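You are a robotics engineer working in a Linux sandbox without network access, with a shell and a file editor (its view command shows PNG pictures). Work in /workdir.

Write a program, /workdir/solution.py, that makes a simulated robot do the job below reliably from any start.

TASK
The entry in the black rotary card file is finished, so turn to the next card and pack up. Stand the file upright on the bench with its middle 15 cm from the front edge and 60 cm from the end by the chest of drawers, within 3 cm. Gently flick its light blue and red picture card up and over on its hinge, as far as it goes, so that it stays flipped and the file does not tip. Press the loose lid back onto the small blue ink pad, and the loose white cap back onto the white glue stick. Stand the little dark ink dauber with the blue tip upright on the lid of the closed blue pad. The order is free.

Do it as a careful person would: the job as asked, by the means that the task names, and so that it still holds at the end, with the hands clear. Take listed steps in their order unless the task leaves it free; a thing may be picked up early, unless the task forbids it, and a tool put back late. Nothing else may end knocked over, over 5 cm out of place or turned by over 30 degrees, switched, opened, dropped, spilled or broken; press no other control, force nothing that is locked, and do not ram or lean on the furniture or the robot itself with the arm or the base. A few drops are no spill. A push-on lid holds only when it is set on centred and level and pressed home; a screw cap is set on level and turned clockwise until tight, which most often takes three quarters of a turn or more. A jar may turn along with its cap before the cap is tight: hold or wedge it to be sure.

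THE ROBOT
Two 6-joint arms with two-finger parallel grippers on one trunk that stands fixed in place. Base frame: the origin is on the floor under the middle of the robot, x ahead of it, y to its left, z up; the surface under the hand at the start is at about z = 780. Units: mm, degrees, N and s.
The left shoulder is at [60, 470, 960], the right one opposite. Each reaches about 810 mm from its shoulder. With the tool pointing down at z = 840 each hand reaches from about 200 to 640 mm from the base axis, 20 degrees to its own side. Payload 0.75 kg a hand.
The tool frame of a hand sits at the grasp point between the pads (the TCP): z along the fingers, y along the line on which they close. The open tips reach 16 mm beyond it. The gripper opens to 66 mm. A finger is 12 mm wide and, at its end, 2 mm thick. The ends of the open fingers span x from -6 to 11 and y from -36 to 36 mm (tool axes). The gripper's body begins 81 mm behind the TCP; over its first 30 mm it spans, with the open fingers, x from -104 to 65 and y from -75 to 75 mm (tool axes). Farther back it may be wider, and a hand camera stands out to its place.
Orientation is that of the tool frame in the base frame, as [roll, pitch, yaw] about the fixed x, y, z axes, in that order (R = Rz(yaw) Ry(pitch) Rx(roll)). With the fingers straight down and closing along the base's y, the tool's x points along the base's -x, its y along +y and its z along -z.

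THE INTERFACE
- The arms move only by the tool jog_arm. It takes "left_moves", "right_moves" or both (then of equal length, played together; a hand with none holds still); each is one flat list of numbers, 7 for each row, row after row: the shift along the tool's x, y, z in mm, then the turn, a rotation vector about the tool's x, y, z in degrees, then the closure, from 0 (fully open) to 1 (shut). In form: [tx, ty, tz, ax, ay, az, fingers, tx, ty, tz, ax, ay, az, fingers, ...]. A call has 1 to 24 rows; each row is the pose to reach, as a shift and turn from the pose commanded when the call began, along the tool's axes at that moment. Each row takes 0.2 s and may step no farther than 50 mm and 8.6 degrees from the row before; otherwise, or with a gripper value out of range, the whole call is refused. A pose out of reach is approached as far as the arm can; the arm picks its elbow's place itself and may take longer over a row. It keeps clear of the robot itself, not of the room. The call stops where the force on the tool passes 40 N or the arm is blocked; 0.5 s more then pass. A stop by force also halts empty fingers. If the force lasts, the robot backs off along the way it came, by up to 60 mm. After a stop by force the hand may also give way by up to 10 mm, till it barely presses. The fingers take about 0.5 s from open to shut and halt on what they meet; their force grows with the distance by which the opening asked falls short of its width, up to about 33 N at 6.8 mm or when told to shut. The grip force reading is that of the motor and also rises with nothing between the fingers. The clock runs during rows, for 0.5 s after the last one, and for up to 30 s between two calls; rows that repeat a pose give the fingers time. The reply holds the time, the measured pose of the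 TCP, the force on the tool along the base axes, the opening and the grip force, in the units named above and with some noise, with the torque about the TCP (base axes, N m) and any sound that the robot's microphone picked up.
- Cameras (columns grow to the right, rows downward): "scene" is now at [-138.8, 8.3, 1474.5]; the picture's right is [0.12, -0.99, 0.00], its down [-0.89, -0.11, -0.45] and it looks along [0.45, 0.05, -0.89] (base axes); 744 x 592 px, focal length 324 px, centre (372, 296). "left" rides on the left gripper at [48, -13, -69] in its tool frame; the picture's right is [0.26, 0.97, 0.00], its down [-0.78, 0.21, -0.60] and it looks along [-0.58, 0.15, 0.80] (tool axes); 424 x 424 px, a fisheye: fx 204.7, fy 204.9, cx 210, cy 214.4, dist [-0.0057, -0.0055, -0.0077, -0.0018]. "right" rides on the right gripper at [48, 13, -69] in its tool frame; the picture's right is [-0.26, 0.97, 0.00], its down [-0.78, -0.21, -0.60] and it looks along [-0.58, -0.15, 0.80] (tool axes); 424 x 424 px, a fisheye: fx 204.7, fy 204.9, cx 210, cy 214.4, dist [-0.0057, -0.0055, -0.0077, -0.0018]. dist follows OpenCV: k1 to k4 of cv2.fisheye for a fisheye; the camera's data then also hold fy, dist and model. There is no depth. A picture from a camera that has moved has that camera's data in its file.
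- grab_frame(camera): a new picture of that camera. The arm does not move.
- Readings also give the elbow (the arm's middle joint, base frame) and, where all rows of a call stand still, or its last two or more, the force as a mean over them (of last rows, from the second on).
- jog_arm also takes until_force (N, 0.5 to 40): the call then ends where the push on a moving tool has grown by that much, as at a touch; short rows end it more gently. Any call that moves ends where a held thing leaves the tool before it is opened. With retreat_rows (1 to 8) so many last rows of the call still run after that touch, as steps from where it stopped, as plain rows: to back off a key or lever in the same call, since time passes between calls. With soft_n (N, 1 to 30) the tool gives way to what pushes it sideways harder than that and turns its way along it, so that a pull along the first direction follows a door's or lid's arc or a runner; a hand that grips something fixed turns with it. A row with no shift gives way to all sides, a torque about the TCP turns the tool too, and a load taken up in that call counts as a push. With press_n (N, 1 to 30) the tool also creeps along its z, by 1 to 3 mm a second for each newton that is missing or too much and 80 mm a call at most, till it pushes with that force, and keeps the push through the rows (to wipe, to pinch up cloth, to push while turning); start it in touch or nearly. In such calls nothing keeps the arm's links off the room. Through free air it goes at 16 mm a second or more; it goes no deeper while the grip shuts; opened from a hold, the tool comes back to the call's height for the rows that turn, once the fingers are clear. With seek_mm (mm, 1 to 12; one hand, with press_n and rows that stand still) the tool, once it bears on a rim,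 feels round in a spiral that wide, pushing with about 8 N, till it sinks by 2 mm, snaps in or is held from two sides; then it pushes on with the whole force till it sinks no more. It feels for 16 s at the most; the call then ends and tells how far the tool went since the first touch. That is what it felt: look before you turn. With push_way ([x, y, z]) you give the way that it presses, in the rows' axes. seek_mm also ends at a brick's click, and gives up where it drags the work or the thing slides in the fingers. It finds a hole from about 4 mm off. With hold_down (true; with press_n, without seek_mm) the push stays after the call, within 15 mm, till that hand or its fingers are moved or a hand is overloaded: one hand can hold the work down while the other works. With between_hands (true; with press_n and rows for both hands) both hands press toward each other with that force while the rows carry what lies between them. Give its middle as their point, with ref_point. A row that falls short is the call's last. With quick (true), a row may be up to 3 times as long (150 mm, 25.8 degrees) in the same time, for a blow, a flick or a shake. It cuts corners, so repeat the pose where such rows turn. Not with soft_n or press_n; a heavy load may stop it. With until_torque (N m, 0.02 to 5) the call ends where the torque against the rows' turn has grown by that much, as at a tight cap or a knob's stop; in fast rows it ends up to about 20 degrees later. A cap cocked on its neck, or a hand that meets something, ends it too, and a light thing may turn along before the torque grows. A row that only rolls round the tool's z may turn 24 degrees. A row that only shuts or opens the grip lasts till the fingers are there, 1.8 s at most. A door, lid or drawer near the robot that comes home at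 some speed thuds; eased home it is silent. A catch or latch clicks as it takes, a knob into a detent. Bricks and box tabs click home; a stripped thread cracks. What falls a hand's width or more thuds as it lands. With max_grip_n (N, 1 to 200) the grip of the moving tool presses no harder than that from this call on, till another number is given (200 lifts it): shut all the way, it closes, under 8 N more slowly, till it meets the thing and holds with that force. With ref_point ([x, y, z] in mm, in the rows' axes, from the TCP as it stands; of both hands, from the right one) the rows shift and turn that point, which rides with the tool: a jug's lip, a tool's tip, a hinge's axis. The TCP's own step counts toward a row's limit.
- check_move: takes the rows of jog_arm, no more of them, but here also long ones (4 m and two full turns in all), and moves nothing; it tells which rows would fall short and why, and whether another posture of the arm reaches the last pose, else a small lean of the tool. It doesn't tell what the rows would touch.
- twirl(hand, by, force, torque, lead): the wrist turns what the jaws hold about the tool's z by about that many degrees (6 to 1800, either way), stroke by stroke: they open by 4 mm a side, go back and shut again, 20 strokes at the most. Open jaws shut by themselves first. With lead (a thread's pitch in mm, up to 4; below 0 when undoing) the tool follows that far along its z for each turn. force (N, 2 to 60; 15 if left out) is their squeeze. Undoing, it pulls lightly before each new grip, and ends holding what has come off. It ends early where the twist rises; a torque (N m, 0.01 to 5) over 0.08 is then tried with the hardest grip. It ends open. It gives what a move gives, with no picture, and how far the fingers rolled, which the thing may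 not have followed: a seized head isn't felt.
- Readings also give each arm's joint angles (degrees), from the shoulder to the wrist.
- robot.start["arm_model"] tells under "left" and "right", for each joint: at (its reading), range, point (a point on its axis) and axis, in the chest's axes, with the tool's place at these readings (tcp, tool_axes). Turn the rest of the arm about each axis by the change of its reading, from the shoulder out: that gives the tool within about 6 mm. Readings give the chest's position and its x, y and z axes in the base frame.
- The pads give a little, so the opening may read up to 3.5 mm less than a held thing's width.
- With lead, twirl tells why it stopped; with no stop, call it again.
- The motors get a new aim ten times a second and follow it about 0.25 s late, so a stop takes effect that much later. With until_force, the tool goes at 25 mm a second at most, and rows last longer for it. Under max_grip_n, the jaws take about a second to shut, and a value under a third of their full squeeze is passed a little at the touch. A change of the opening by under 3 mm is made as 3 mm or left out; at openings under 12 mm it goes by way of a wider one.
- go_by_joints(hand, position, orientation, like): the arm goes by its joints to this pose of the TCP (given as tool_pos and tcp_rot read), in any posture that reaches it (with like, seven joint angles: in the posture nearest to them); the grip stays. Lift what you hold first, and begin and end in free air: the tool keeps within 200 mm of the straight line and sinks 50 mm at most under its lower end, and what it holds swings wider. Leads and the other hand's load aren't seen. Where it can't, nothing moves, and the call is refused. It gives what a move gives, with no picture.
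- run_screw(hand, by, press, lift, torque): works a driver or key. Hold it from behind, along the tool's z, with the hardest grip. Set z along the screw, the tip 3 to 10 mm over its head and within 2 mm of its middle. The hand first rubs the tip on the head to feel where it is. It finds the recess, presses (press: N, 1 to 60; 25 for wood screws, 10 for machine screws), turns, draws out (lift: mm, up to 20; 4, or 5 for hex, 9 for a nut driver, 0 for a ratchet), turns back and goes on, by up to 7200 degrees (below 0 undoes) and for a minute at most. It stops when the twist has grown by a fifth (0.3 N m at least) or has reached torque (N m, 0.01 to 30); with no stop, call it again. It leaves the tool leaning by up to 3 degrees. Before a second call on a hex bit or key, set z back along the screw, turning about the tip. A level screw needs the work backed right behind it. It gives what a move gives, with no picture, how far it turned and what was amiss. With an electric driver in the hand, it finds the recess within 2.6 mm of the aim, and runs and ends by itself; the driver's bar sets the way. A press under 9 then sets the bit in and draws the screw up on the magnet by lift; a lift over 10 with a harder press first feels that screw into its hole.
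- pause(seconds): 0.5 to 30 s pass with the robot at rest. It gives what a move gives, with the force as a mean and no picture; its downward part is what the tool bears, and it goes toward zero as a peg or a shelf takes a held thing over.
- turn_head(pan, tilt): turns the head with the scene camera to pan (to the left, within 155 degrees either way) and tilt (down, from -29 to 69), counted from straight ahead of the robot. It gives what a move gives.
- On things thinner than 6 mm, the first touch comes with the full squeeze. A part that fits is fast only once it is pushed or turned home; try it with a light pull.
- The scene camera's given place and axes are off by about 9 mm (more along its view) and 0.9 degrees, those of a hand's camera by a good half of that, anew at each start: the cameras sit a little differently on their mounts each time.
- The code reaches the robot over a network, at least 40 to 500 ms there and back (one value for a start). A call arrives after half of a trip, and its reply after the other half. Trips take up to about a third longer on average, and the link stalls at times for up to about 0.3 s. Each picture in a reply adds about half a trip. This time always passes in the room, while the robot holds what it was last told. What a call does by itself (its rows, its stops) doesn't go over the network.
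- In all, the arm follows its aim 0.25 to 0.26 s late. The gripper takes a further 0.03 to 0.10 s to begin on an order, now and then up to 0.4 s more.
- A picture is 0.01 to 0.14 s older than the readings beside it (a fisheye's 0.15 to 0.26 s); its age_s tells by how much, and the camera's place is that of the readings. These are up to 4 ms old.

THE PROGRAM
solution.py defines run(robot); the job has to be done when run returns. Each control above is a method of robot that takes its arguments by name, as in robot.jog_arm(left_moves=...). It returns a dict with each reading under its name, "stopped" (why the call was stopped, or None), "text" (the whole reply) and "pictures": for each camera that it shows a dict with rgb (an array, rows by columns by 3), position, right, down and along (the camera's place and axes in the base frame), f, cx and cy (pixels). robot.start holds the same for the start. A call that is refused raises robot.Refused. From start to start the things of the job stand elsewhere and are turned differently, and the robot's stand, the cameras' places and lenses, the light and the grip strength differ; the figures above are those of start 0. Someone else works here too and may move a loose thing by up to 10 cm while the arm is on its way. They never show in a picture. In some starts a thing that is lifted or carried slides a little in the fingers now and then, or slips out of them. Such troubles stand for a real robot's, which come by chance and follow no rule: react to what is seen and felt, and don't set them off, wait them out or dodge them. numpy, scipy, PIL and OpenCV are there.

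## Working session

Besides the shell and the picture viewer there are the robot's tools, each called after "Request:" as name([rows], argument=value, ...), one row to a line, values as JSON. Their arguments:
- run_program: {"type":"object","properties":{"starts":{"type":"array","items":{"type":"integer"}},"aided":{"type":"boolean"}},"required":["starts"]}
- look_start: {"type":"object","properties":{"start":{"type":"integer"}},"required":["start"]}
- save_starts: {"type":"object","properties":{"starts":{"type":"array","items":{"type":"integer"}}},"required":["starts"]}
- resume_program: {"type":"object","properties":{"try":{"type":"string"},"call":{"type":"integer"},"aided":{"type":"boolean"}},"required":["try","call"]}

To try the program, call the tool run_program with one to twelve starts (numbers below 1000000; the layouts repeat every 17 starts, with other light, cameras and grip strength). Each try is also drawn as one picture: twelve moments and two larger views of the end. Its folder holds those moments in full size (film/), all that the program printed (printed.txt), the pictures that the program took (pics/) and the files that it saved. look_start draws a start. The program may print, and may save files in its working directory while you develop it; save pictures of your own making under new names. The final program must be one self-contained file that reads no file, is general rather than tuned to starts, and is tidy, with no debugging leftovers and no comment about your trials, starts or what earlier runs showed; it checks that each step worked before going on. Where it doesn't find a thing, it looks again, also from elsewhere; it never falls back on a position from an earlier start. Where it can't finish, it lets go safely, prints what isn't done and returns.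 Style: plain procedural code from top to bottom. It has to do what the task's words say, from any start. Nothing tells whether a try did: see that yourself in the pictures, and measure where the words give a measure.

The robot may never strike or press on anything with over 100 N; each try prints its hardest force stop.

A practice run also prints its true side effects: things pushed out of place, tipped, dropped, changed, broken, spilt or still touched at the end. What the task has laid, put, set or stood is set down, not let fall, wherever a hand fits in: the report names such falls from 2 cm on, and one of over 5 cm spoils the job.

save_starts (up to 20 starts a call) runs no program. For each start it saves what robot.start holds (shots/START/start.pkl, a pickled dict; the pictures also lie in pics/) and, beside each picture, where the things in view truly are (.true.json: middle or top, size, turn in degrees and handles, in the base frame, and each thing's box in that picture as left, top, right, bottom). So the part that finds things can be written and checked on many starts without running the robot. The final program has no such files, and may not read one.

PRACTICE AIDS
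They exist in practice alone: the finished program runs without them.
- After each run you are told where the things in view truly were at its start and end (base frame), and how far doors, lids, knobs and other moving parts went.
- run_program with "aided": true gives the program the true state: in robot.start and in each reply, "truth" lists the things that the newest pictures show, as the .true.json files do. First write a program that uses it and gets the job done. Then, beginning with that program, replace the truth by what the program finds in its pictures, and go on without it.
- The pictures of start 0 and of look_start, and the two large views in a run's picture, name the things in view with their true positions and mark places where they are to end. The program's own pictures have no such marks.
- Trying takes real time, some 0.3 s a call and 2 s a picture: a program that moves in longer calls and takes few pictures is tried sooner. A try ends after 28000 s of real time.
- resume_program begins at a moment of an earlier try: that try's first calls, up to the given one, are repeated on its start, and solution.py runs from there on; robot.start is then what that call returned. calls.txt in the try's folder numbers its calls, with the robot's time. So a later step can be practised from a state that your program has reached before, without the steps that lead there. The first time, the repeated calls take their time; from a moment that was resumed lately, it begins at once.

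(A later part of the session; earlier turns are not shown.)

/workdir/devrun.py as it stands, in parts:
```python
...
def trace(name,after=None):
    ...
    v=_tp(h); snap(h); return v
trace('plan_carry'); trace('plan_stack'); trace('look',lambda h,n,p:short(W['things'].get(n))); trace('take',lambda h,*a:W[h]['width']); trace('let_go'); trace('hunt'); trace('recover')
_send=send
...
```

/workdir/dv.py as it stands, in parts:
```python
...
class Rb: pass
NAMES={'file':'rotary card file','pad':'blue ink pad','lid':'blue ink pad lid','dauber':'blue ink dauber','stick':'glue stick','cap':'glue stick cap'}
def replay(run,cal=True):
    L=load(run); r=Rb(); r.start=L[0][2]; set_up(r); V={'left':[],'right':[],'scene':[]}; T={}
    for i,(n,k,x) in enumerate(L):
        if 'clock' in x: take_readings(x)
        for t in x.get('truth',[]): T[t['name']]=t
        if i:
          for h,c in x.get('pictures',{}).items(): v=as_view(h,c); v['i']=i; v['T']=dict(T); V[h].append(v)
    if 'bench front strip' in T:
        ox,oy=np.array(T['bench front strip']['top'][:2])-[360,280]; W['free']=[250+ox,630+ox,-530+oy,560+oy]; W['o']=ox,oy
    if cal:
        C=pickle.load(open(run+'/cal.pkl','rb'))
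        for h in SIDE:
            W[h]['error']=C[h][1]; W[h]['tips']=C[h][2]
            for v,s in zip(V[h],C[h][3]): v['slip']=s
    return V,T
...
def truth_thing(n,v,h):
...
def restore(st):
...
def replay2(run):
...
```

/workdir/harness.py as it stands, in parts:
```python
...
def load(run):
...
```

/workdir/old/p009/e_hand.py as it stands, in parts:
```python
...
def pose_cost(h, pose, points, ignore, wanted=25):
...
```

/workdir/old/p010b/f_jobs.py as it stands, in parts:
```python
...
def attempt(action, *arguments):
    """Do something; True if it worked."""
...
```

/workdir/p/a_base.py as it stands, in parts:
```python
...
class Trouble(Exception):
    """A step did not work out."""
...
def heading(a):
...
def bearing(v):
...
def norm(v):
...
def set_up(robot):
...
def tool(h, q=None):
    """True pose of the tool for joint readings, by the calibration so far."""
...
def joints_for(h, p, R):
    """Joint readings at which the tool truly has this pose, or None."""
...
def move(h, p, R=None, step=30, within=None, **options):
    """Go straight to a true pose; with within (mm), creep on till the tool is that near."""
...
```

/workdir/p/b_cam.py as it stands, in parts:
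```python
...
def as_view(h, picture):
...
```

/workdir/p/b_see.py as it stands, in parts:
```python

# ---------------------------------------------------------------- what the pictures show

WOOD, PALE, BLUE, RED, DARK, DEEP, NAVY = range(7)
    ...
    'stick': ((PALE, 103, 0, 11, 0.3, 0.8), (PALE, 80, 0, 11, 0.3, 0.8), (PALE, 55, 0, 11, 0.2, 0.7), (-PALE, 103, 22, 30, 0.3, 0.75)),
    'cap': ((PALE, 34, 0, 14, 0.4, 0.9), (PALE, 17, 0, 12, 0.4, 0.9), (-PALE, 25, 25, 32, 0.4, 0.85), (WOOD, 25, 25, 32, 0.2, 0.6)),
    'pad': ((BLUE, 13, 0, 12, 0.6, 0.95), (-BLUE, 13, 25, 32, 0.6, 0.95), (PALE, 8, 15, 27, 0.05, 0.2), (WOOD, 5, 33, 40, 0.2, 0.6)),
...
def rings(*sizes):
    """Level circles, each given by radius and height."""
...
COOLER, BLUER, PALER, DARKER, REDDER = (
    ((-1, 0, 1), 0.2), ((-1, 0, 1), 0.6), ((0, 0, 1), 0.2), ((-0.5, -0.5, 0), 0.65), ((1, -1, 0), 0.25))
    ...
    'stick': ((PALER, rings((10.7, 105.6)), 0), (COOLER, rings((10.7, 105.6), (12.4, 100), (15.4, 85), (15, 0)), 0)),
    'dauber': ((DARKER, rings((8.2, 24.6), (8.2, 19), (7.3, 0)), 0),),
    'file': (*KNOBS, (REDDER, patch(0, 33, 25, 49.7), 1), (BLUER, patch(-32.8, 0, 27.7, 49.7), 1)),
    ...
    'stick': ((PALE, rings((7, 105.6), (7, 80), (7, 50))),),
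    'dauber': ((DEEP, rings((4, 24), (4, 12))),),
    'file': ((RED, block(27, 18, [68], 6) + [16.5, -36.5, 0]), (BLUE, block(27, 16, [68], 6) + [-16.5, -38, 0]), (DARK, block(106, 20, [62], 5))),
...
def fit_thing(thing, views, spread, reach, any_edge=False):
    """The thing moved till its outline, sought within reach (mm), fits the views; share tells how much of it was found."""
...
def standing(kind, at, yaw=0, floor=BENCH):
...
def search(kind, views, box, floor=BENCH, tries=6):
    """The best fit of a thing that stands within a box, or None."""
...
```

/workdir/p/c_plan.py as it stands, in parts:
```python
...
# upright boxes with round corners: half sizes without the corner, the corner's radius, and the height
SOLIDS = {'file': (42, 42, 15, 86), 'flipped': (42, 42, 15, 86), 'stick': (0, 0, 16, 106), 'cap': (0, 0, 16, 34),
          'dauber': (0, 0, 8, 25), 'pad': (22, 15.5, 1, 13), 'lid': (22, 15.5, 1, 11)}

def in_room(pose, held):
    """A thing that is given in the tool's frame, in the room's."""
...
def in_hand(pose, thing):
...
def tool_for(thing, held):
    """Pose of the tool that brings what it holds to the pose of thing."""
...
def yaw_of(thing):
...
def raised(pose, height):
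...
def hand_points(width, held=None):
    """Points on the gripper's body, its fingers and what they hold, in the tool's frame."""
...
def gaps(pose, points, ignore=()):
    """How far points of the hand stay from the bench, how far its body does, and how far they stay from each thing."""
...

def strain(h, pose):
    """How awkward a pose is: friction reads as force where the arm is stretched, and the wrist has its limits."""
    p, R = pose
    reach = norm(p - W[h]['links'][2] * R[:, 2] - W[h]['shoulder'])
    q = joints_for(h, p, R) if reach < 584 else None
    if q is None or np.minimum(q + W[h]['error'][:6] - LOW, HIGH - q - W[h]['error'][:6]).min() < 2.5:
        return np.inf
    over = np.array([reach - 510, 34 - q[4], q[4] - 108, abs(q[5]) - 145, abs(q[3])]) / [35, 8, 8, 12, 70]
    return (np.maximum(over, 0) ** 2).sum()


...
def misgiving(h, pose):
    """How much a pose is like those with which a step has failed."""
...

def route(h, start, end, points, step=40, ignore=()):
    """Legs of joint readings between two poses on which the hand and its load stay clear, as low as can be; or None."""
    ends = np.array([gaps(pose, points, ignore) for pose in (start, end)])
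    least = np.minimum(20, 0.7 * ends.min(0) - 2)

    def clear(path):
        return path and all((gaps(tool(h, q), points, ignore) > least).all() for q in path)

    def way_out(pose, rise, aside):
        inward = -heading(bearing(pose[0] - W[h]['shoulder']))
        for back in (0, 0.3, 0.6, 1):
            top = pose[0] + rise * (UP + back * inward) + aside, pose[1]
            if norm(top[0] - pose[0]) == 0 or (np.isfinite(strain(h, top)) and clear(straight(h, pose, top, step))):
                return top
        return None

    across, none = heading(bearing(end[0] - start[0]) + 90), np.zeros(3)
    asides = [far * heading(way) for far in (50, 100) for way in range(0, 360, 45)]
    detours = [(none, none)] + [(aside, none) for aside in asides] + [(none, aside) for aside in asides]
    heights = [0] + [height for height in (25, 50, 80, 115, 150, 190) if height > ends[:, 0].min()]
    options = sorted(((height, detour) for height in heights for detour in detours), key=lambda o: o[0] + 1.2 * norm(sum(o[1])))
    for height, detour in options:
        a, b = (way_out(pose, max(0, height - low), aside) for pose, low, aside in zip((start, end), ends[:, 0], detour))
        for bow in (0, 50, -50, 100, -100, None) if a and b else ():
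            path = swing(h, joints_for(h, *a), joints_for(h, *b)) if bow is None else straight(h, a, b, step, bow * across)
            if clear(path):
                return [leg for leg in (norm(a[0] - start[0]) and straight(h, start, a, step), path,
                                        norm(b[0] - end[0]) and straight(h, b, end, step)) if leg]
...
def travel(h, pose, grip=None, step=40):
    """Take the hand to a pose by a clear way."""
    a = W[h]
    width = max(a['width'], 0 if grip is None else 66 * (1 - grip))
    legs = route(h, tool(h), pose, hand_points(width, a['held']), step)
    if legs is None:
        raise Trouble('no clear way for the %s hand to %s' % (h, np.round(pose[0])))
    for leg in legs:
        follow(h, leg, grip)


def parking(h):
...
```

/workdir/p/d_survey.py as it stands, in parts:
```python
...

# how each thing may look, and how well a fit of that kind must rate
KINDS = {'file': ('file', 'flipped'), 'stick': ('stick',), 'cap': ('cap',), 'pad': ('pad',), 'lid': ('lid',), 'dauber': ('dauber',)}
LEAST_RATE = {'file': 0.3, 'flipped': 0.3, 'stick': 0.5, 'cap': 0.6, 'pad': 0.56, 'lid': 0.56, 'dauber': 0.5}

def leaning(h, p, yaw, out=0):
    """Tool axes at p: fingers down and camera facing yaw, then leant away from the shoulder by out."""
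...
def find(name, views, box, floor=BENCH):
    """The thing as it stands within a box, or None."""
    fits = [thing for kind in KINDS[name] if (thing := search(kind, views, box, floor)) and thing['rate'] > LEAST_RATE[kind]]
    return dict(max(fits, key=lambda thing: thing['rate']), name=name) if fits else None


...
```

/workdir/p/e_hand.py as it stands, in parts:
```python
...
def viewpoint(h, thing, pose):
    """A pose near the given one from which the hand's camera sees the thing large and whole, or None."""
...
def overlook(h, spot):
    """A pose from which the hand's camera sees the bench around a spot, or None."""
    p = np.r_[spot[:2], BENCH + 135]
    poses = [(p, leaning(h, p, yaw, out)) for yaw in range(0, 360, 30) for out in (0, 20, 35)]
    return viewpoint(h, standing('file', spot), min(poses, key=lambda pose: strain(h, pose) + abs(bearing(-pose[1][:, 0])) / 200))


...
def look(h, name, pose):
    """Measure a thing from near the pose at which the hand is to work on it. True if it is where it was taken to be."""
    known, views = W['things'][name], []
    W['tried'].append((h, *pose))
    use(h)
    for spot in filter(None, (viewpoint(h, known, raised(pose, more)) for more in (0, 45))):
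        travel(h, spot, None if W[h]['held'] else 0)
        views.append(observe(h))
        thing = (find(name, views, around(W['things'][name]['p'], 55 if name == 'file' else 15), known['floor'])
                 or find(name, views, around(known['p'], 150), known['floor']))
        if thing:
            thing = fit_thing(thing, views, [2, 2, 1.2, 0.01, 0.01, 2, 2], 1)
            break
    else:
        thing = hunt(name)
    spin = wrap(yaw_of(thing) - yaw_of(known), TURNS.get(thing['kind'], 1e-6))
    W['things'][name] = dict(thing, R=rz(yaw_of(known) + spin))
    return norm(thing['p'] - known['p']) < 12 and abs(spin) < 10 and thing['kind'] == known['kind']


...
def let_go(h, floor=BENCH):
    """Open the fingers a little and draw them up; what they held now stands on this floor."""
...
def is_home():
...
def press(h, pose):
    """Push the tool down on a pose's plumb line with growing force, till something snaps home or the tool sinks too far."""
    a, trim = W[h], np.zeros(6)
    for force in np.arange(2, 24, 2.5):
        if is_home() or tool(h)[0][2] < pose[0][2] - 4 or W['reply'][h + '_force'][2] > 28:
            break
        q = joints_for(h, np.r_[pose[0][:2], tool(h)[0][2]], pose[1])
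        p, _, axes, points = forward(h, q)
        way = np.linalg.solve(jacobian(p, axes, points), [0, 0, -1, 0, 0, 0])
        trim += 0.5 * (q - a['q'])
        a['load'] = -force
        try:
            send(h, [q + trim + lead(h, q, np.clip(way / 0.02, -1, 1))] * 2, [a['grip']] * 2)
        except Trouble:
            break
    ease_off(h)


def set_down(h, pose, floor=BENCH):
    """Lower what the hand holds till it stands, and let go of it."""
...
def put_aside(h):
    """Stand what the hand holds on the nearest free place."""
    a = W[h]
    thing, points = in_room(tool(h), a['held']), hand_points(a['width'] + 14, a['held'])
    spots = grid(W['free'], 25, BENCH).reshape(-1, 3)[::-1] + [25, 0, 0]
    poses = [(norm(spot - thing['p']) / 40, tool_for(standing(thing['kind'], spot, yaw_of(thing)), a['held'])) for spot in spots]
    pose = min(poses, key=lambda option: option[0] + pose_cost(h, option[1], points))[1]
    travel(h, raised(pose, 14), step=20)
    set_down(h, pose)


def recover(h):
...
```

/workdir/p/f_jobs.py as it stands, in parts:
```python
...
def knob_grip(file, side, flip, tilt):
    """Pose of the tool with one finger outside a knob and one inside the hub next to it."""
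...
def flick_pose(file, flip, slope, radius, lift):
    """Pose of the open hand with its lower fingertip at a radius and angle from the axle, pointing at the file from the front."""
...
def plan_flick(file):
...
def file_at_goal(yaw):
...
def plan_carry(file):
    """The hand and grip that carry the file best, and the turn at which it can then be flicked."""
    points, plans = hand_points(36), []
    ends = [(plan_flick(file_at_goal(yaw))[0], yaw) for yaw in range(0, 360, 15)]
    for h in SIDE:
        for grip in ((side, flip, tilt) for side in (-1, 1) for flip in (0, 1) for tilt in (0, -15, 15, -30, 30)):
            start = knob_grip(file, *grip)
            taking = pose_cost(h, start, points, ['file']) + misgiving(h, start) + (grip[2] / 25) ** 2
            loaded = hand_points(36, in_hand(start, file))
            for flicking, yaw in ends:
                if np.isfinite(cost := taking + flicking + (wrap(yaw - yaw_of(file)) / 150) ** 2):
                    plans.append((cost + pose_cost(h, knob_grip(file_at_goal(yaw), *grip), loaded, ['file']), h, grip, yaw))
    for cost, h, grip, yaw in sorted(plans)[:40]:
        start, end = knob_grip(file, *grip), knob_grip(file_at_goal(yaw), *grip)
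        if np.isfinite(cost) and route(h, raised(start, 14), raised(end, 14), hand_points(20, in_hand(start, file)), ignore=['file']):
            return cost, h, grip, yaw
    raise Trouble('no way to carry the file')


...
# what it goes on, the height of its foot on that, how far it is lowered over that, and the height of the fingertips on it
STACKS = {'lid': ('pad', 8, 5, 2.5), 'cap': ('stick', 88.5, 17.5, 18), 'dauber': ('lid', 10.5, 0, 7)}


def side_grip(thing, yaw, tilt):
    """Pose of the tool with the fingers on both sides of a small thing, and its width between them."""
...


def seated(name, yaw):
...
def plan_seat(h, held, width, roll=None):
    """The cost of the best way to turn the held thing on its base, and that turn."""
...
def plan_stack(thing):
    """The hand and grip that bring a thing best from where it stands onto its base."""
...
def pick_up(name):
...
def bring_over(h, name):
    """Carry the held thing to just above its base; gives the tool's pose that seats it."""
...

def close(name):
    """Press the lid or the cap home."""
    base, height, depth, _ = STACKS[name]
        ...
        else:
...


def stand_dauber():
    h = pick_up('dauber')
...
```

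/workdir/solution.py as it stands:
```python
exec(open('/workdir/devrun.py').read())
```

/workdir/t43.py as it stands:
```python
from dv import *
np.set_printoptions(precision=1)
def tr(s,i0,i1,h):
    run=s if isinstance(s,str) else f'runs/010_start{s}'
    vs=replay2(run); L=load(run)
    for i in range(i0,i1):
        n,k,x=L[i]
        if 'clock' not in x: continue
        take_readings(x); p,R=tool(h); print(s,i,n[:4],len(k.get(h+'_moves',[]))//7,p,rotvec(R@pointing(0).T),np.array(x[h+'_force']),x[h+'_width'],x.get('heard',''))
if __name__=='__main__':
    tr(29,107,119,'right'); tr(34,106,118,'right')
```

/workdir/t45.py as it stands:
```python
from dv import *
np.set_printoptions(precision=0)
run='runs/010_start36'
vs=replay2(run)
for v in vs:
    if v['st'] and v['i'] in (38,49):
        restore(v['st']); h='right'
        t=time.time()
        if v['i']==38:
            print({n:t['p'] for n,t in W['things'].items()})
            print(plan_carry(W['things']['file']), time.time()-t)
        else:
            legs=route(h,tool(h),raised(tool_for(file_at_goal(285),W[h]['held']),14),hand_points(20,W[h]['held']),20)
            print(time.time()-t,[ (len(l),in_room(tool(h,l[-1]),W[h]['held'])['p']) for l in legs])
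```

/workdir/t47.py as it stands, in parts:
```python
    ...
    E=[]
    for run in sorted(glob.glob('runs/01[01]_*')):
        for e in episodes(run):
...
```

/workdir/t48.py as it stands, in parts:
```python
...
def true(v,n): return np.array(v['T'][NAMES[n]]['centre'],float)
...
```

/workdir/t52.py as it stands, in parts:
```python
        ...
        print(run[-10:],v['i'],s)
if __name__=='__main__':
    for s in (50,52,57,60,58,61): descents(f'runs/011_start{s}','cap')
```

```bash
cd /workdir; python - <<'E'
def sub(f,a,b,n=1):
    s=open(f).read(); assert s.count(a)>=1,(f,a); open(f,'w').write(s.replace(a,b) if n==0 else s.replace(a,b,n))
sub('p/c_plan.py','''def strain(h, pose):''','''def stretch(h, pose):
    """Distance of the wrist from the shoulder."""
    return norm(pose[0] - W[h]['links'][2] * pose[1][:, 2] - W[h]['shoulder'])


def strain(h, pose):''')
sub('p/c_plan.py','''    p, R = pose
    reach = norm(p - W[h]['links'][2] * R[:, 2] - W[h]['shoulder'])
    q = joints_for(h, p, R) if reach < 584 else None''','''    reach = stretch(h, pose)
    q = joints_for(h, *pose) if reach < 584 else None''')
sub('p/c_plan.py','''    least = np.minimum(20, 0.7 * ends.min(0) - 2)

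    def clear(path):
        return path and all((gaps(tool(h, q), points, ignore) > least).all() for q in path)
''','''    least, farthest = np.minimum(20, 0.7 * ends.min(0) - 2), max(572, stretch(h, start) + 3, stretch(h, end) + 3)

    def clear(path):
        poses = (tool(h, q) for q in path or ())
        return path and all(stretch(h, pose) < farthest and (gaps(pose, points, ignore) > least).all() for pose in poses)
''')
sub('p/e_hand.py',"thing = fit_thing(thing, views, [2, 2, 1.2, 0.01, 0.01, 2, 2], 1)","thing = fit_thing(thing, views, [2, 2, 1.2, 0.01, 0.01, 2, 2], *((3, True) if name in ('stick', 'cap') else (1,)))")
sub('p/e_hand.py',"""np.arange(2, 24, 2.5):""","""np.arange(2, 28, 2.5):""")
sub('p/e_hand.py',"""[2] > 28:""","""[2] > 30:""")
s=open('p/f_jobs.py').read()
i=s.index('def close(name):'); j=s.index('def stand_dauber')
s=s[:i]+'''def snap_on(h, name, end):
    """Lower the lid or cap here and there about a pose till it slips over the rim, and press it. True if it snapped."""
    (low, caught), depth = PROBES[name], STACKS[name][2]
    aside = heading(bearing(end[1][:, 1]))
    ahead = np.cross(aside, UP)
    W['heard'] = ''
    for x, y in PECKS:
        aim = end[0] + (x + 0.3 + 2 * ahead @ end[1][:, 2]) * ahead + y * aside, end[1]
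        move(h, *raised(aim, depth + 3), step=8, within=0.8)
        move(h, *raised(aim, low), step=4, learn=False)
        if tool(h)[0][2] < aim[0][2] + caught:
            if low and not is_home():
                move(h, *aim, step=4, learn=False)
            press(h, aim)
            if is_home():
                return True
    move(h, *raised(end, depth + 14), step=8)
    return False


def close(name):
    """Press the lid or the cap home."""
    base, height = STACKS[name][:2]
    h = pick_up(name)
    if not any(snap_on(h, name, bring_over(h, name)) for _ in range(2)):
        raise Trouble('the %s does not snap on' % name)
    pose, known = tool(h), W['things'].pop(base)
    let_go(h, BENCH + height)
    whole = name
    if name == 'cap':
        whole = 'capped'
        W['things'][whole] = dict(standing(whole, W['things'].pop(name)['p']), name=whole)
    attempt(look, h, whole, pose)
    if not is_home():
        del W['things'][whole]
        W['things'][base] = known
        raise Trouble('the %s did not stay on' % name)


'''+s[j:]
s=s.replace('''def side_grip(''','''# how far above its seat it is lowered to feel for the rim, and the height from which it counts as caught on that
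PROBES = {'lid': (0, 5.5), 'cap': (6.5, 9.5)}
PECKS = ((0, 0), (1.6, 0), (-1.6, 0), (0, 1.5), (0, -1.5), (3, 0), (-3, 0))


def side_grip(''',1).replace("'dauber': ('lid', 10.5, 0, 7)}\n\n\n","'dauber': ('lid', 10.5, 0, 7)}\n\n")
open('p/f_jobs.py','w').write(s)
sub('p/b_see.py',"""    'cap': ((PALE, 34, 0, 14""","""    'capped': ((PALE, 120, 0, 14, 0.3, 0.8), (PALE, 90, 0, 12, 0.3, 0.8), (PALE, 55, 0, 11, 0.2, 0.7), (-PALE, 120, 24, 32, 0.3, 0.75)),
    'cap': ((PALE, 34, 0, 14""")
sub('p/b_see.py',"""    'dauber': ((DARKER""","""    'capped': ((COOLER, rings((15.6, 121.8), (15.6, 88.5), (15, 0)), 0),),
    'dauber': ((DARKER""")
sub('p/b_see.py',"""    'dauber': ((DEEP, rings""","""    'capped': ((PALE, rings((11, 121.8), (7, 80), (7, 50))),),
    'dauber': ((DEEP, rings""")
sub('p/c_plan.py',"""'cap': (0, 0, 16, 34),
          'dauber'""","""'capped': (0, 0, 16, 122),
          'cap': (0, 0, 16, 34), 'dauber'""")
sub('p/d_survey.py',"""# how each thing may look, and how well a fit of that kind must rate
KINDS = {'file': ('file', 'flipped'), 'stick': ('stick',), 'cap': ('cap',), 'pad': ('pad',), 'lid': ('lid',), 'dauber': ('dauber',)}
LEAST_RATE = {'file': 0.3, 'flipped': 0.3, 'stick': 0.5,""","""THINGS = ('file', 'stick', 'cap', 'pad', 'lid', 'dauber')

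# how else than usual a thing may look, and how well a fit of each kind must rate
GUISES = {'file': ('flipped',)}
LEAST_RATE = {'file': 0.3, 'flipped': 0.3, 'stick': 0.5, 'capped': 0.5,""")
sub('p/d_survey.py',"""    fits = [thing for kind in KINDS[name] if (thing := search(kind, views, box, floor)) and thing['rate'] > LEAST_RATE[kind]]""",
"""    fits = [thing for kind in (name, *GUISES.get(name, ()))
            if (thing := search(kind, views, box, floor)) and thing['rate'] > LEAST_RATE[kind]]""")
sub('p/d_survey.py',"in KINDS","in THINGS",0)
E
grep -n KINDS p/*.py; cut -c1-170 runs/011_start57/dbg.txt | grep -v press | head -24; python t45.py
```

```text
 33  76.3 plan_carry (<file [454.  -89.6 780.5] r[ 0.  -0.   0.4] L9.8 s0.76>) -> (3.20 right (1 1 -30) 285) 
 37 112.5 look (right file ([ 500.1 -104.3  860.5] R)) -> True <file [453.5 -88.  780.9] r[0.  0.  0.5] L12.7 s0.59>
 49 129.4 take (right file ([ 499.7 -102.5  860.8] R) 21 200 7) -> None 19.8
 55 139.4    follow [497.6 -93.7 922.8] [5.7 1.7 1.7] 0.0 None stopped in row 5 (right hand): the held thing left the tool; the commanded pose is now the measured one
 55 139.4 TROUBLE the right arm was stopped: stopped in row 5 (right hand): the held thing left the tool; the commanded pose is now the measured one
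 55 139.4 recover (left) -> None 
 58 144.7 let_go (right) -> None 
 58 144.7 recover (right) -> None 
 58 144.7 plan_carry (<file [451.3 -76.6 780. ] r[ 0.  0. -1.] L12.3 s0.59>) -> (3.27 right (1 0 30) 285) 
 62 160.2 look (right file ([497.2 -87.3 863. ] R)) -> False <file [488.8 -46.  780.9] r[  0.   0. -46.] L14.2 s0.48>
 62 160.2 plan_carry (<file [488.8 -46.  780.9] r[  0.   0. -46.] L14.2 s0.48>) -> (2.68 right (1 0 30) 285) 
 64 165.1 look (right file ([513.7 -85.9 863.9] R)) -> True <file [489.5 -45.5 780.9] r[  0.   0. -46.] L15.3 s0.48>
 77 183.6 take (right file ([514.4 -85.4 863.9] R) 21 200 7) -> None 19.8
 94 213.7 let_go (right 780.00) -> None 
 96 215.4 look (right file ([386.6   5.6 863. ] R)) -> True <file [384.1  52.2 780.1] r[  0.    0.  -76.2] L14.9 s0.46>
101 231.9 look (left file ([341.   38.5 907.2] R)) -> True <file [385.4  54.4 780.6] r[  0.    0.  -76.8] L12.1 s0.62>
119 267.4 look (left file ([402.9  55.6 936.4] R)) -> True <flipped [384.7  53.7 780.4] r[  0.    0.  -73.8] L150.0 s0.58>
119 267.4 plan_stack (<cap [ 376.8 -169.9  779.9] r[-0.  -0.   0.8] L0.0 s0.99>) -> (0.01 right 45 0) 
123 282.2 look (right cap ([ 378.9 -167.7  814.2] R)) -> True <cap [ 378.4 -168.8  778.8] r[0.  0.  0.8] L0.0 s0.98>
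133 295.7 take (right cap ([ 380.5 -166.6  813.1] R) 31.40 200) -> None 30.8
137 303.9 look (right stick ([ 498.4 -310.3  920.4] R)) -> True <stick [ 496.5 -311.   780.4] r[ 0.   0.  -0.5] L0.0 s0.98>
151 326.9 look (right stick ([ 499.3 -309.3  921.5] R)) -> True <stick [ 496.8 -310.9  780.5] r[ 0.   0.  -0.5] L0.0 s0.98>
160 342.4 look (right stick ([ 499.5 -309.1  921.5] R)) -> True <stick [ 496.4 -310.5  780.5] r[ 0.   0.  -0.5] L0.0 s0.99>
172 363.8 TROUBLE the cap does not snap on
{'file': array([ 578., -169.,  780.]), 'stick': array([ 482., -135.,  780.]), 'cap': array([ 383., -171.,  780.]), 'pad': array([ 525.,  232.,  780.]), 'lid': array([ 405.,  219.,  780.]), 'dauber': array([ 330.,  281.,  780.])}
(np.float64(3.5095353766739925), 'right', (1, 1, -15), 285) 2.607400894165039
3.815028190612793 [(14, array([ 586., -212.,  931.])), (28, array([ 367.,   17.,  930.])), (13, array([ 390.,   50.,  794.]))]
```

```bash
cd /workdir; cat > t57.py <<'E'
from t47 import *
from t43 import tr
tr('runs/011_start57',46,57,'right'); 
for run in sorted(glob.glob('runs/01[01]_*')):
    vs=replay2(run); s=''; last=None
    for v in vs:
        if not v['st'] or v['hand']=='scene': continue
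        h=v['hand']; held=v['st'][3][h]['held']
        if not held: last=None; continue
        restore(v['st']); n=held['name']; T=v['T'][NAMES[n]]; p,R=tool(h,v['q']); d=(np.array(T['centre'])-p)@R
        if last is None: last=d; w=v['width']; continue
        if norm(d-last)>(3.5 if n=='file' else 2.6) or abs(v['width']-w)>0.8 or T['tilt']>3: s+=f" | {v['i']} {n} {d-last} w{v['width']-w:.1f} t{T['tilt']}"; last=d; w=v['width']
    print(run[-10:],s[:330])
E
python t57.py
```

```text
runs/011_start57 46 jog_ 4 [ 500.2 -102.0  862.0] [ 23.5  23.6 -87.1] [ 5.2  1.9  0.7] 35.0 
runs/011_start57 47 jog_ 4 [ 500.0 -102.1  861.8] [ 23.4  23.6 -87.2] [ 4.5  1.6  0.8] 35.0 
runs/011_start57 48 jog_ 4 [ 500.3 -102.2  861.7] [ 23.5  23.6 -87.1] [ 2.8  1.0  0.2] 19.8 
runs/011_start57 50 jog_ 7 [497.9 -95.8 878.7] [ 24.3  25.9 -88.3] [-7.1 -3.1 -8.9] 19.8 
runs/011_start57 51 jog_ 6 [499.2 -97.0 878.9] [ 24.4  25.1 -87.6] [15.3  8.8 -5.2] 19.8 
runs/011_start57 52 jog_ 5 [498.6 -97.9 877.8] [ 24.2  25.0 -87.7] [ 9.0  4.8 -6.3] 19.8 
runs/011_start57 53 jog_ 5 [497.9 -98.8 876.7] [ 24.1  24.8 -87.9] [14.5  7.7 -5.7] 19.8 
runs/011_start57 55 jog_ 7 [497.6 -93.7 922.8] [ 25.8  26.2 -88.6] [ 5.7  1.7  1.7] 0.0 
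runs/011_start57 56 jog_ 4 [498.2 -95.6 922.4] [ 25.5  25.5 -88.4] [ 1.7  1.6 -5.6] 0.0 
10_start29  | 53 file [-5.5  2.2 -2.6] w0.0 t1 | 100 cap [-4.0 -1.5  0.2] w0.0 t1
10_start30  | 170 dauber [ 4.7  0.9  2.4] w0.0 t1
10_start31  | 97 cap [ 1.6  0.8 -2.4] w0.0 t0 | 130 lid [ 5.8 -7.5  1.7] w0.0 t0
10_start33  | 168 lid [ 0.3  0.9  0.2] w0.0 t18 | 170 lid [-0.2  0.0 -0.9] w0.0 t15 | 172 lid [ 0.6 -0.3  0.8] w0.0 t11 | 174 lid [ 0.0 -0.5  0.4] w0.0 t22 | 176 lid [-0.6  0.8 -1.6] w0.0 t12 | 178 lid [ 0.9 -0.3  0.8] w0.0 t24 | 180 lid [-0.3 -0.4  0.6] w0.0 t23 | 182 lid [-0.3  0.8  1.1] w0.0 t24 | 184 lid [ 0.5 -0.0 -0.3] w0.0 t25 | 186
10_start34  | 48 file [ 1.0 -3.5  0.5] w0.0 t1 | 107 cap [-1.1  0.2 -0.1] w-1.1 t0 | 164 dauber [11.1 -7.4  2.5] w0.0 t1
10_start35  | 116 cap [-3.5  0.8  1.6] w0.0 t0 | 152 lid [ 0.5  3.0 -0.0] w0.0 t1 | 188 dauber [-1.6 -2.1 -0.4] w0.0 t0
10_start36  | 158 lid [-2.7  1.1 -0.1] w0.0 t0 | 188 dauber [ 1.3  2.0  1.7] w0.0 t0
10_start37  | 50 file [-4.0  1.6 -0.6] w0.0 t1 | 161 dauber [ 0.5  2.9 -0.0] w0.0 t1
10_start38  | 46 file [ -6.5 -10.1   4.0] w-0.2 t1 | 95 cap [ 2.9  1.5 -1.1] w0.0 t0 | 128 lid [ 11.8   3.8   0.7] w0.0 t0 | 160 dauber [ 0.8 -2.5 -0.4] w0.0 t0
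10_start39  | 48 file [ 0.2  2.6  3.7] w0.0 t3
10_start40  | 55 file [ 5.3 -2.1  6.4] w0.0 t4 | 169 dauber [ 2.6 -4.3  2.0] w0.0 t1
10_start49  | 58 file [-3.7 -1.0 -2.6] w-0.1 t0 | 116 cap [ 2.5 -0.3  1.8] w0.0 t0 | 148 lid [-2.0  1.7  2.6] w0.0 t0 | 182 dauber [ 3.2  3.3  3.3] w0.0 t1
11_start50  | 105 cap [-1.5  2.4 -0.3] w0.0 t1 | 194 dauber [-1.4  3.6 -0.4] w0.0 t0
11_start51  | 48 file [ 1.1 -3.4 -0.3] w0.0 t1 | 102 cap [-1.8  1.2 -1.9] w0.0 t0 | 169 dauber [11.3 -7.1  1.5] w0.0 t1
11_start52  | 111 cap [-2.1 -1.8  0.2] w0.0 t2 | 234 lid [-0.2  2.6 -1.3] w0.0 t0
11_start53  | 87 lid [ 2.8 -0.6  0.8] w0.0 t0 | 120 dauber [-0.2  0.0 -0.2] w0.0 t5 | 123 dauber [-3.1  7.9  1.1] w-0.3 t4 | 125 dauber [ 0.6 -0.6  0.4] w0.0 t4 | 141 file [ 0.1 -0.6 -0.2] w0.0 t13 | 143 file [-1.3  0.7  0.4] w0.0 t13 | 145 file [-0.4 -0.3 -1.3] w0.0 t30 | 147 file [-0.5  0.9 -0.1] w0.0 t43 | 150 file [ 1.3 -1.6  0.0] w0.0
11_start54 
11_start55  | 46 file [ -7.3 -10.1   3.9] w0.0 t1 | 91 cap [ 2.3  0.7 -1.2] w0.0 t0 | 118 lid [12.1  3.6 -0.3] w0.0 t0
11_start56 
11_start57  | 84 file [ 0.5  0.3  5.6] w0.0 t3 | 139 cap [ 0.4 -0.1  1.0] w-2.1 t0 | 238 lid [ 6.4  2.6 -0.4] w0.0 t0 | 273 dauber [ 2.3 -4.5  2.0] w0.2 t1
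11_start58  | 105 cap [-1.3  0.8 -1.5] w-0.7 t4 | 148 lid [-0.6 -1.8  2.9] w0.0 t0 | 178 dauber [ 6.0  2.7  4.2] w0.0 t1
11_start59 
11_start60  | 280 cap [-2.4  0.6  0.9] w0.0 t0
11_start61  | 47 file [-1.4  3.4 -0.3] w0.0 t1 | 99 cap [-2.1  2.9  1.4] w0.0 t1 | 132 lid [ 3.8 -6.3  1.4] w0.0 t1 | 165 dauber [ 1.0 -7.4  0.7] w0.0 t1
```

```bash
cd /workdir; cat > t58.py <<'E'
from t47 import *
from t43 import tr
for run in sorted(glob.glob('runs/0*')):
    try: L=load(run)
    except Exception: continue
    if len(L)<60: continue
    r=Rb(); r.start=L[0][2]; set_up(r); z0=None; top=0; s=''
    for i,(n,k,x) in enumerate(L):
        if 'clock' not in x: continue
        if z0 is None and 'max_grip_n' in k: h='left' if 'left_moves' in k else 'right'; z0=x[h+'_tool_pos'][2]; w=x[h+'_width']; t0=x['clock']; g=x[h+'_grip_force']
        if z0 is not None:
            top=max(top,x[h+'_tool_pos'][2]-z0)
            if abs(x[h+'_width']-w)>3: s+=' [w%.0f g%.0f h%.0f %.0fs%s]'%(w,g,top,x['clock']-t0,' SLIP' if x['stopped'] else ''); z0=None; top=0
    print(run[5:],s[:150])
E
python t58.py; grep -n -B3 -A3 "left the tool" runs/010_start35/dbg.txt | cut -c1-150 | head -8
```

```text
003_start10 
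004_start20 
004_start23 
004_start25 
004_start32 
005_start20 
005_start23 
005_start25 
007_start17 
007_start18 
007_start19 
007_start20 
007_start21 
007_start22 
007_start24 
007_start25 
007_start26 
007_start27 
007_start28 
008_start24  [w43 g25 h10 20s]
008_start26  [w43 g33 h10 11s]
009_start17  [w20 g27 h10 12s] [w32 g29 h34 22s]
009_start23  [w20 g33 h43 35s] [w45 g33 h92 40s]
009_start24  [w43 g25 h8 10s] [w32 g26 h31 27s]
009_start27  [w20 g33 h8 14s]
010_start29  [w20 g26 h79 35s] [w30 g26 h138 30s] [w45 g26 h38 20s] [w15 g15 h43 15s]
010_start30  [w20 g33 h19 22s] [w31 g33 h133 46s] [w32 g33 h38 23s] [w16 g13 h45 21s]
010_start31  [w20 g33 h18 25s] [w29 g33 h127 34s] [w45 g33 h39 39s] [w16 g16 h43 19s]
010_start33  [w20 g33 h19 21s] [w31 g33 h133 48s] [w32 g33 h38 25s] [w32 g33 h190 89s]
010_start34  [w20 g25 h24 18s] [w31 g25 h126 32s] [w32 g25 h39 20s] [w15 g15 h43 20s]
010_start35  [w20 g32 h22 7s SLIP] [w20 g33 h17 18s] [w31 g33 h132 31s] [w32 g33 h36 29s] [w15 g12 h46 16s]
010_start36  [w20 g33 h13 13s] [w20 g33 h12 14s] [w31 g33 h136 26s] [w32 g33 h38 23s] [w15 g13 h46 16s] [w20 g33 h16 16s] [w20 g33 h16 12s]
010_start37  [w20 g23 h18 30s] [w31 g23 h132 29s] [w45 g23 h40 28s] [w16 g13 h44 20s]
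010_start38  [w20 g32 h21 24s] [w29 g32 h129 40s] [w32 g32 h54 30s] [w15 g16 h42 20s]
010_start39  [w20 g28 h20 21s] [w31 g28 h132 47s] [w32 g28 h44 40s] [w15 g13 h41 15s]
010_start40  [w20 g34 h80 47s] [w31 g33 h131 35s] [w45 g34 h36 25s] [w16 g13 h44 21s]
010_start49  [w20 g33 h19 31s] [w31 g33 h133 25s] [w45 g33 h37 30s] [w16 g13 h42 20s] [w15 g13 h24 14s]
011_start50  [w20 g33 h20 21s] [w31 g33 h135 71s] [w30 g33 h131 24s] [w32 g33 h49 20s] [w16 g13 h42 20s]
011_start51  [w20 g33 h23 19s] [w31 g33 h133 45s] [w32 g33 h38 20s] [w15 g13 h44 19s]
011_start52  [w20 g32 h14 18s] [w31 g32 h137 78s] [w30 g32 h131 27s] [w32 g32 h54 24s] [w15 g15 h45 15s]
011_start53  [w20 g33 h215 263s] [w20 g33 h25 18s] [w31 g33 h131 40s]
011_start54  [w20 g33 h20 29s] [w31 g33 h131 29s] [w45 g33 h37 20s] [w15 g16 h46 19s]
011_start55  [w20 g33 h20 24s] [w29 g33 h129 32s] [w32 g33 h54 30s] [w15 g16 h45 19s]
011_start56  [w20 g33 h21 24s] [w31 g33 h131 30s] [w32 g33 h59 36s] [w15 g17 h59 16s]
011_start57  [w20 g34 h62 10s SLIP] [w20 g33 h18 28s] [w31 g33 h132 87s] [w30 g33 h131 48s] [w45 g33 h83 36s] [w16 g13 h44 20s]
011_start58  [w20 g32 h14 17s] [w30 g33 h132 64s] [w32 g33 h53 23s] [w15 g12 h93 23s]
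011_start59  [w20 g21 h19 24s] [w31 g21 h129 32s] [w32 g21 h38 27s] [w15 g14 h42 20s]
011_start60  [w20 g33 h15 20s] [w31 g33 h133 73s] [w30 g33 h132 73s] [w32 g33 h52 22s] [w15 g13 h44 14s] [w30 g33 h132 71s]
011_start61  [w20 g33 h15 21s] [w31 g33 h134 32s] [w45 g33 h38 38s] [w15 g12 h47 24s]
1- 33  77.2 plan_carry (<file [432.2  -0.6 780.1] r[  -0.    -0.  -114.7] L9.3 s0.51>) -> (2.04 left (-1 0 15) 300) 
2- 35 100.4 look (left file ([448.3  42.7 864.8] R)) -> True <file [431.1  -0.2 781. ] r[  -0.    -0.  -114.2] L16.1 s0.51>
3- 43 112.0 take (left file ([446.8  43.2 865.7] R) 21 200 7) -> None 19.7
4: 46 118.8    follow [367.2 136.1 888.8] [ 3.7 -3.6  0.7] 0.0 None stopped in row 13 (left hand): the held thing left the tool; the commanded pose is
5: 46 118.8 TROUBLE the left arm was stopped: stopped in row 13 (left hand): the held thing left the tool; the commanded pose is now the measured one
6- 49 124.2 let_go (left) -> None 
7- 49 124.2 recover (left) -> None 
8- 49 124.2 recover (right) -> None 
```

```bash
cd /workdir; python - <<'E'
def sub(f,a,b,n=1):
    s=open(f).read(); assert s.count(a)>=1,(f,a); open(f,'w').write(s.replace(a,b) if n==0 else s.replace(a,b,n))
sub('p/c_plan.py',"""def route(h, start, end, points, step=40, ignore=()):
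    \"\"\"Legs of joint readings between two poses on which the hand and its load stay clear, as low as can be; or None.\"\"\"""",
"""def route(h, start, end, points, step=40, ignore=(), highest=190):
    \"\"\"Legs of joint readings between two poses on which the hand and its load stay clear, as low as can be; or None.\"\"\"""")
sub('p/c_plan.py',"if height > ends[:, 0].min()]","if ends[:, 0].min() < height <= highest]")
sub('p/c_plan.py',"""    legs = route(h, tool(h), pose, hand_points(width, a['held']), step)
    if legs is None:""","""    way = h, tool(h), pose, hand_points(width, a['held']), step
    legs = (a['held'] and route(*way, highest=25)) or route(*way)
    if legs is None:""")
sub('p/f_jobs.py',"""    for cost, h, grip, yaw in sorted(plans)[:40]:
        start, end = knob_grip(file, *grip), knob_grip(file_at_goal(yaw), *grip)
        if np.isfinite(cost) and route(h, raised(start, 14), raised(end, 14), hand_points(20, in_hand(start, file)), ignore=['file']):
            return cost, h, grip, yaw
""","""    plans = [plan for plan in sorted(plans)[:80] if plan[0] < min(plans)[0] + 10]
    for highest in (0, 50, 190):
        for cost, h, grip, yaw in plans:
            start, end = knob_grip(file, *grip), knob_grip(file_at_goal(yaw), *grip)
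            if route(h, raised(start, 14), raised(end, 14), hand_points(20, in_hand(start, file)), 20, ['file'], highest):
                return cost, h, grip, yaw
""")
sub('p/e_hand.py',"""    poses = [(p, leaning(h, p, yaw, out)) for yaw in range(0, 360, 30) for out in (0, 20, 35)]
""","""    poses = [(p, rz(yaw) @ tool(h)[1] if W[h]['held'] else leaning(h, p, yaw, out)) for yaw in range(0, 360, 30) for out in (0, 20, 35)]
""")
E
cat > t59.py <<'E'
from dv import *
import json
np.set_printoptions(precision=0)
vs=replay2('runs/011_start57'); restore([v for v in vs if v['i']==37][0]['st'])
for h in SIDE: W[h]['error']=np.zeros(13)
def layout(s):
    T={}
    for f in glob.glob(f'shots/{s}/*.true.json')+glob.glob(f'shots/{s}/*/*.true.json'):
        j=json.load(open(f)); j=j if isinstance(j,list) else j.get('things',j)
        for t in j: T[t['name']]=t
    return T
LAY={}
for run in sorted(glob.glob('runs/0*')):
    s=int(run.split('start')[1])%17
    if s in LAY or run[5:8]<'007': continue
    T={}
    for n,k,x in load(run)[:34]:
        for t in x.get('truth',[]): T.setdefault(t['name'],t)
    if all(n in T for n in NAMES.values()): LAY[s]=T
pickle.dump(LAY,open('lay.pkl','wb')); print(sorted(LAY))
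E
python t59.py; cat > t60.py <<'E'
from dv import *
np.set_printoptions(precision=0)
LAY=pickle.load(open('lay.pkl','rb'))
vs=replay2('runs/011_start57'); restore([v for v in vs if v['i']==37][0]['st']); del vs
for h in SIDE: W[h]['error']=np.zeros(13)
def put(s,rng=None):
    T=LAY[s]; ox,oy=np.array(T['bench front strip']['top'][:2])-[360,280]
    W['free']=[255+ox,630+ox,-520+oy,550+oy]; W['goal']=np.array([380+ox,50+oy,780.])
    W['things']={n:dict(truth_thing(n,dict(T=T),0),name=n) for n in NAMES}
    while rng:
        n=rng.choice(list(NAMES)); t=W['things'][n]; p=t['p']+heading(rng.uniform(0,360))*rng.uniform(30,100)
        size=lambda k:{'file':70,'pad':30,'lid':30}.get(k,16)
        if 280+ox<p[0]<600+ox and all(norm(p-o['p'])>size(n)+size(k)+15 for k,o in W['things'].items() if k!=n) and (n=='file' or norm(p-W['goal'])>size(n)+65):
            t['p']=p; t['R']=rz(rng.uniform(-30,30))@t['R']; return n
if __name__=='__main__':
  for s in sorted(LAY):
    put(s); t=time.time(); f=W['things']['file']
    cost,h,grip,yaw=plan_carry(f); start=knob_grip(f,*grip); held=in_hand(start,f)
    way=h,raised(start,14),raised(knob_grip(file_at_goal(yaw),*grip),14),hand_points(20,held),20,['file']
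    legs=route(*way,highest=25) or route(*way)
    P=[tool(h,q) for l in legs for q in l]
    print(s,'%.1f'%cost,h,grip,yaw,'legs',len(legs),'top %.0f'%(max(in_room(p,held)['p'][2] for p in P)-780),'stretch %.0f'%max(stretch(h,p) for p in P),'%.1fs'%(time.time()-t))
E
python t60.py
```

```text
[0, 1, 2, 3, 4, 5, 6, 7, 8, 9, 10, 11, 12, 13, 14, 15, 16]
0 2.8 right (-1, 1, 30) 150 legs 1 top 14 stretch 506 0.3s
1 2.1 left (-1, 1, -15) 300 legs 1 top 14 stretch 532 0.4s
2 5.4 right (1, 1, -30) 285 legs 2 top 14 stretch 562 8.0s
3 4.6 left (-1, 0, -30) 300 legs 1 top 14 stretch 553 0.3s
4 3.4 left (1, 0, 30) 135 legs 1 top 14 stretch 536 0.3s
5 2.8 right (1, 1, 30) 165 legs 1 top 14 stretch 521 0.3s
6 3.4 right (1, 0, 30) 285 legs 1 top 14 stretch 526 1.4s
7 1.1 left (-1, 0, 0) 300 legs 1 top 14 stretch 523 0.4s
8 3.2 right (-1, 1, 30) 135 legs 1 top 14 stretch 537 0.3s
9 1.3 left (-1, 0, -15) 315 legs 1 top 14 stretch 510 0.4s
10 3.4 left (-1, 0, -15) 285 legs 1 top 14 stretch 556 0.3s
11 3.2 right (-1, 0, 30) 0 legs 1 top 14 stretch 509 0.3s
12 3.5 left (1, 1, 30) 0 legs 1 top 14 stretch 524 2.0s
13 5.6 right (1, 1, 30) 165 legs 1 top 14 stretch 561 0.3s
14 3.1 left (-1, 1, -30) 285 legs 1 top 14 stretch 525 0.3s
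15 3.7 right (1, 1, -15) 285 legs 1 top 14 stretch 551 0.3s
16 2.9 right (1, 1, 30) 165 legs 1 top 14 stretch 521 0.3s
```

```bash
cd /workdir; cat > t61.py <<'E'
from t60 import *
import collections
L=load('runs/011_start57'); 
for h in SIDE: W[h]['view']=as_view(h,L[0][2]['pictures'][h])
def go(h,pose,held=None,width=66):
    a=W[h]; way=h,tool(h),pose,hand_points(width,held),20
    legs=(held and route(*way,highest=25)) or route(*way)
    if legs is None: raise Trouble('route')
    a['q']=legs[-1][-1]
    return max(in_room(tool(h,q),held)['p'][2] for l in legs for q in l)-780 if held else 0
def see(h,name,pose):
    v=viewpoint(h,W['things'][name],pose) or viewpoint(h,W['things'][name],raised(pose,45))
    if v is None: raise Trouble('view '+name)
    return go(h,v,W[h]['held'],30 if W[h]['held'] else 66)
def sim():
    out={}; th=W['things']
    for h in SIDE: W[h].update(q=joints_for(h,*parking(h)),held=None,width=30)
    def step(n,f):
        try: out[n]=f()
        except Trouble as t: out[n]='X '+str(t)
        for h in SIDE: W[h].update(q=joints_for(h,*parking(h)),held=None)
    def file():
        c,h,grip,yaw=plan_carry(th['file']); s=knob_grip(th['file'],*grip); see(h,'file',s); go(h,raised(s,22),width=35)
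        W[h]['q']=joints_for(h,*raised(s,14)); held=in_hand(s,th.pop('file'))
        try: top=go(h,raised(tool_for(file_at_goal(yaw),held),14),held,20)
        finally: th['file']=dict(file_at_goal(yaw),name='file')
        return round(c),round(top)
    def card():
        c,h,flip,slope=plan_flick(th['file'])
        if not np.isfinite(c): raise Trouble('plan')
        see(h,'file',flick_pose(th['file'],flip,slope,60,30)); go(h,flick_pose(th['file'],flip,slope,70,10)); return round(c)
    def stack(name):
        c,h,yaw,tilt=plan_stack(th[name]); base,_,depth,_=STACKS[name]
        if not np.isfinite(c): raise Trouble('plan')
        s,w=side_grip(th[name],yaw,tilt); see(h,name,s); go(h,raised(s,22),width=w+18)
        W[h]['q']=joints_for(h,*raised(s,15)); W[h]['held']=held=in_hand(s,th.pop(name))
        try:
            c2,y2=plan_seat(h,held,w,W[h]['q'][5]); e=tool_for(seated(name,y2),held)
            top=max(see(h,base,raised(e,depth)),go(h,raised(e,depth+14),held,w))
        finally: th[name]=dict(seated(name,0),name=name)
        return round(c),tilt,round(top)
    step('file',file); step('card',card)
    for n in ('cap','lid','dauber'): step(n,lambda:stack(n))
    return out
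if __name__=='__main__':
    k=int(sys.argv[1]); rng=np.random.default_rng(k)
    for rep in range(int(sys.argv[2])):
      for s in sorted(LAY):
        n=put(s,rng if k else None); p=W['things'][n]['p'] if n else ''; t=time.time(); o=sim()
        if not k or any(isinstance(v,str) for v in o.values()) or o['file'][1]>30: print(s,n,p,' '.join(f'{a}:{b}' for a,b in o.items()),'%.0fs'%(time.time()-t),flush=True)
E
(timeout 550 python t61.py 0 1 > a.txt &  timeout 550 python t61.py 1 4 > b.txt; wait); cat a.txt; echo; cat b.txt
```

```text
0 None  file:(3, 14) card:1 cap:(1, 12, 131) lid:(1, 12, 38) dauber:(3, -12, 43) 1s
1 None  file:(2, 14) card:1 cap:(2, 24, 131) lid:(0, 0, 53) dauber:(2, 0, 43) 1s
2 None  file:(5, 14) card:1 cap:(1, 12, 131) lid:(1, 0, 53) dauber:(3, 0, 44) 7s
3 None  file:(5, 14) card:1 cap:(0, 0, 131) lid:(2, 12, 38) dauber:(4, -24, 44) 1s
4 None  file:(3, 14) card:1 cap:(0, 12, 131) lid:(0, 0, 53) dauber:(2, 0, 44) 1s
5 None  file:(3, 14) card:1 cap:(0, 12, 131) lid:(1, -12, 38) dauber:(3, 12, 43) 1s
6 None  file:(3, 14) card:1 cap:(0, 0, 131) lid:(8, -34, 38) dauber:(4, -12, 43) 2s
7 None  file:(1, 14) card:1 cap:(1, 12, 131) lid:(1, 0, 53) dauber:(3, -12, 44) 1s
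8 None  file:(3, 14) card:1 cap:(0, 0, 131) lid:(1, 12, 38) dauber:(3, 0, 44) 1s
9 None  file:(1, 14) card:1 cap:(2, 24, 131) lid:(1, 12, 38) dauber:(2, 0, 44) 1s
10 None  file:(3, 14) card:1 cap:(0, 0, 131) lid:(1, -12, 38) dauber:(3, -12, 43) 1s
11 None  file:(3, 14) card:1 cap:(0, 0, 131) lid:(1, 12, 38) dauber:(3, -12, 43) 1s
12 None  file:(4, 14) card:1 cap:(3, 24, 131) lid:(1, 0, 38) dauber:(2, 0, 43) 2s
13 None  file:(6, 14) card:1 cap:(1, 12, 131) lid:(5, -24, 38) dauber:(4, -24, 44) 1s
14 None  file:(3, 14) card:1 cap:(0, 12, 131) lid:(1, -12, 38) dauber:(3, 12, 44) 1s
15 None  file:(4, 14) card:1 cap:(0, 0, 131) lid:(1, 12, 38) dauber:(3, -12, 44) 1s
16 None  file:(3, 14) card:1 cap:(2, -24, 131) lid:(2, 24, 53) dauber:(4, -24, 44) 1s

15 pad [ 494.   71.  780.] file:(4, 14) card:1 cap:(0, 0, 131) lid:X plan dauber:(1, 0, 36) 1s
```

```bash
cd /workdir; (timeout 560 python t61.py 2 16 > a.txt &  timeout 560 python t61.py 3 16 > b.txt; wait); cat a.txt; echo; cat b.txt
```

```text
13 file [ 597.   19.  780.] file:X no way to carry the file card:X plan cap:(1, 12, 131) lid:(2, -24, 38) dauber:(4, -24, 44) 1s
3 file [ 630.   55.  780.] file:X no way to carry the file card:X plan cap:(0, 0, 131) lid:(2, -12, 38) dauber:(4, -24, 43) 1s

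6 pad [ 504.   35.  780.] file:(3, 14) card:1 cap:(0, 0, 131) lid:X plan dauber:(0, 0, 35) 1s
15 file [566. -28. 780.] file:X no way to carry the file card:X plan cap:(0, 0, 131) lid:(1, 12, 38) dauber:(3, -12, 43) 1s
3 file [ 646.  136.  780.] file:X no way to carry the file card:X plan cap:(0, 0, 131) lid:(3, -24, 38) dauber:(4, -24, 43) 1s
```

```bash
cd /workdir; python - <<'E'
def sub(f,a,b,n=1):
    s=open(f).read(); assert s.count(a)>=1,(f,a); open(f,'w').write(s.replace(a,b) if n==0 else s.replace(a,b,n))
sub('p/f_jobs.py',"""    whole = name
    if name == 'cap':
        whole = 'capped'
        W['things'][whole] = dict(standing(whole, W['things'].pop(name)['p']), name=whole)
    attempt(look, h, whole, pose)
    if not is_home():
        del W['things'][whole]
        W['things'][base] = known
        raise Trouble('the %s did not stay on' % name)
""","""    if not is_home():
        W['things'][base] = known
        raise Trouble('the %s did not stay on' % name)
    if name == 'cap':
        name = 'capped'
        W['things'][name] = dict(standing(name, W['things'].pop('cap')['p']), name=name)
    attempt(look, h, name, pose)
""")
sub('p/f_jobs.py',"""            for h in SIDE:
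                attempt(recover, h)
""","""            if not all(any(attempt(recover, h) for _ in range(5)) for h in SIDE):
                break
""")
sub('p/e_hand.py',"""    poses = [(norm(spot - thing['p']) / 40, tool_for(standing(thing['kind'], spot, yaw_of(thing)), a['held'])) for spot in spots]
    pose = min(poses, key=lambda option: option[0] + pose_cost(h, option[1], points))[1]
""","""    poses = [(norm(spot - thing['p']) / 40 + abs(spin) / 30, tool_for(standing(thing['kind'], spot, yaw_of(thing) + spin), a['held']))
             for spot in spots for spin in (0, -40, 40)]
    pose = min(poses, key=lambda option: option[0] + pose_cost(h, option[1], points) + misgiving(h, option[1]))[1]
    W['failed'].append((h, *pose))
""")
sub('p/e_hand.py',"""    travel(h, raised(pose, 14), step=20)
    set_down(h, pose)
""","""    travel(h, raised(pose, 14), step=20)
    set_down(h, pose)
    W['failed'].pop()
""")
s=open('devrun.py').read()
s=s.replace("trace('hunt');","trace('hunt'); trace('snap_on');")
open('devrun.py','w').write(s)
E
cat solution.py
```

```text
exec(open('/workdir/devrun.py').read())
```

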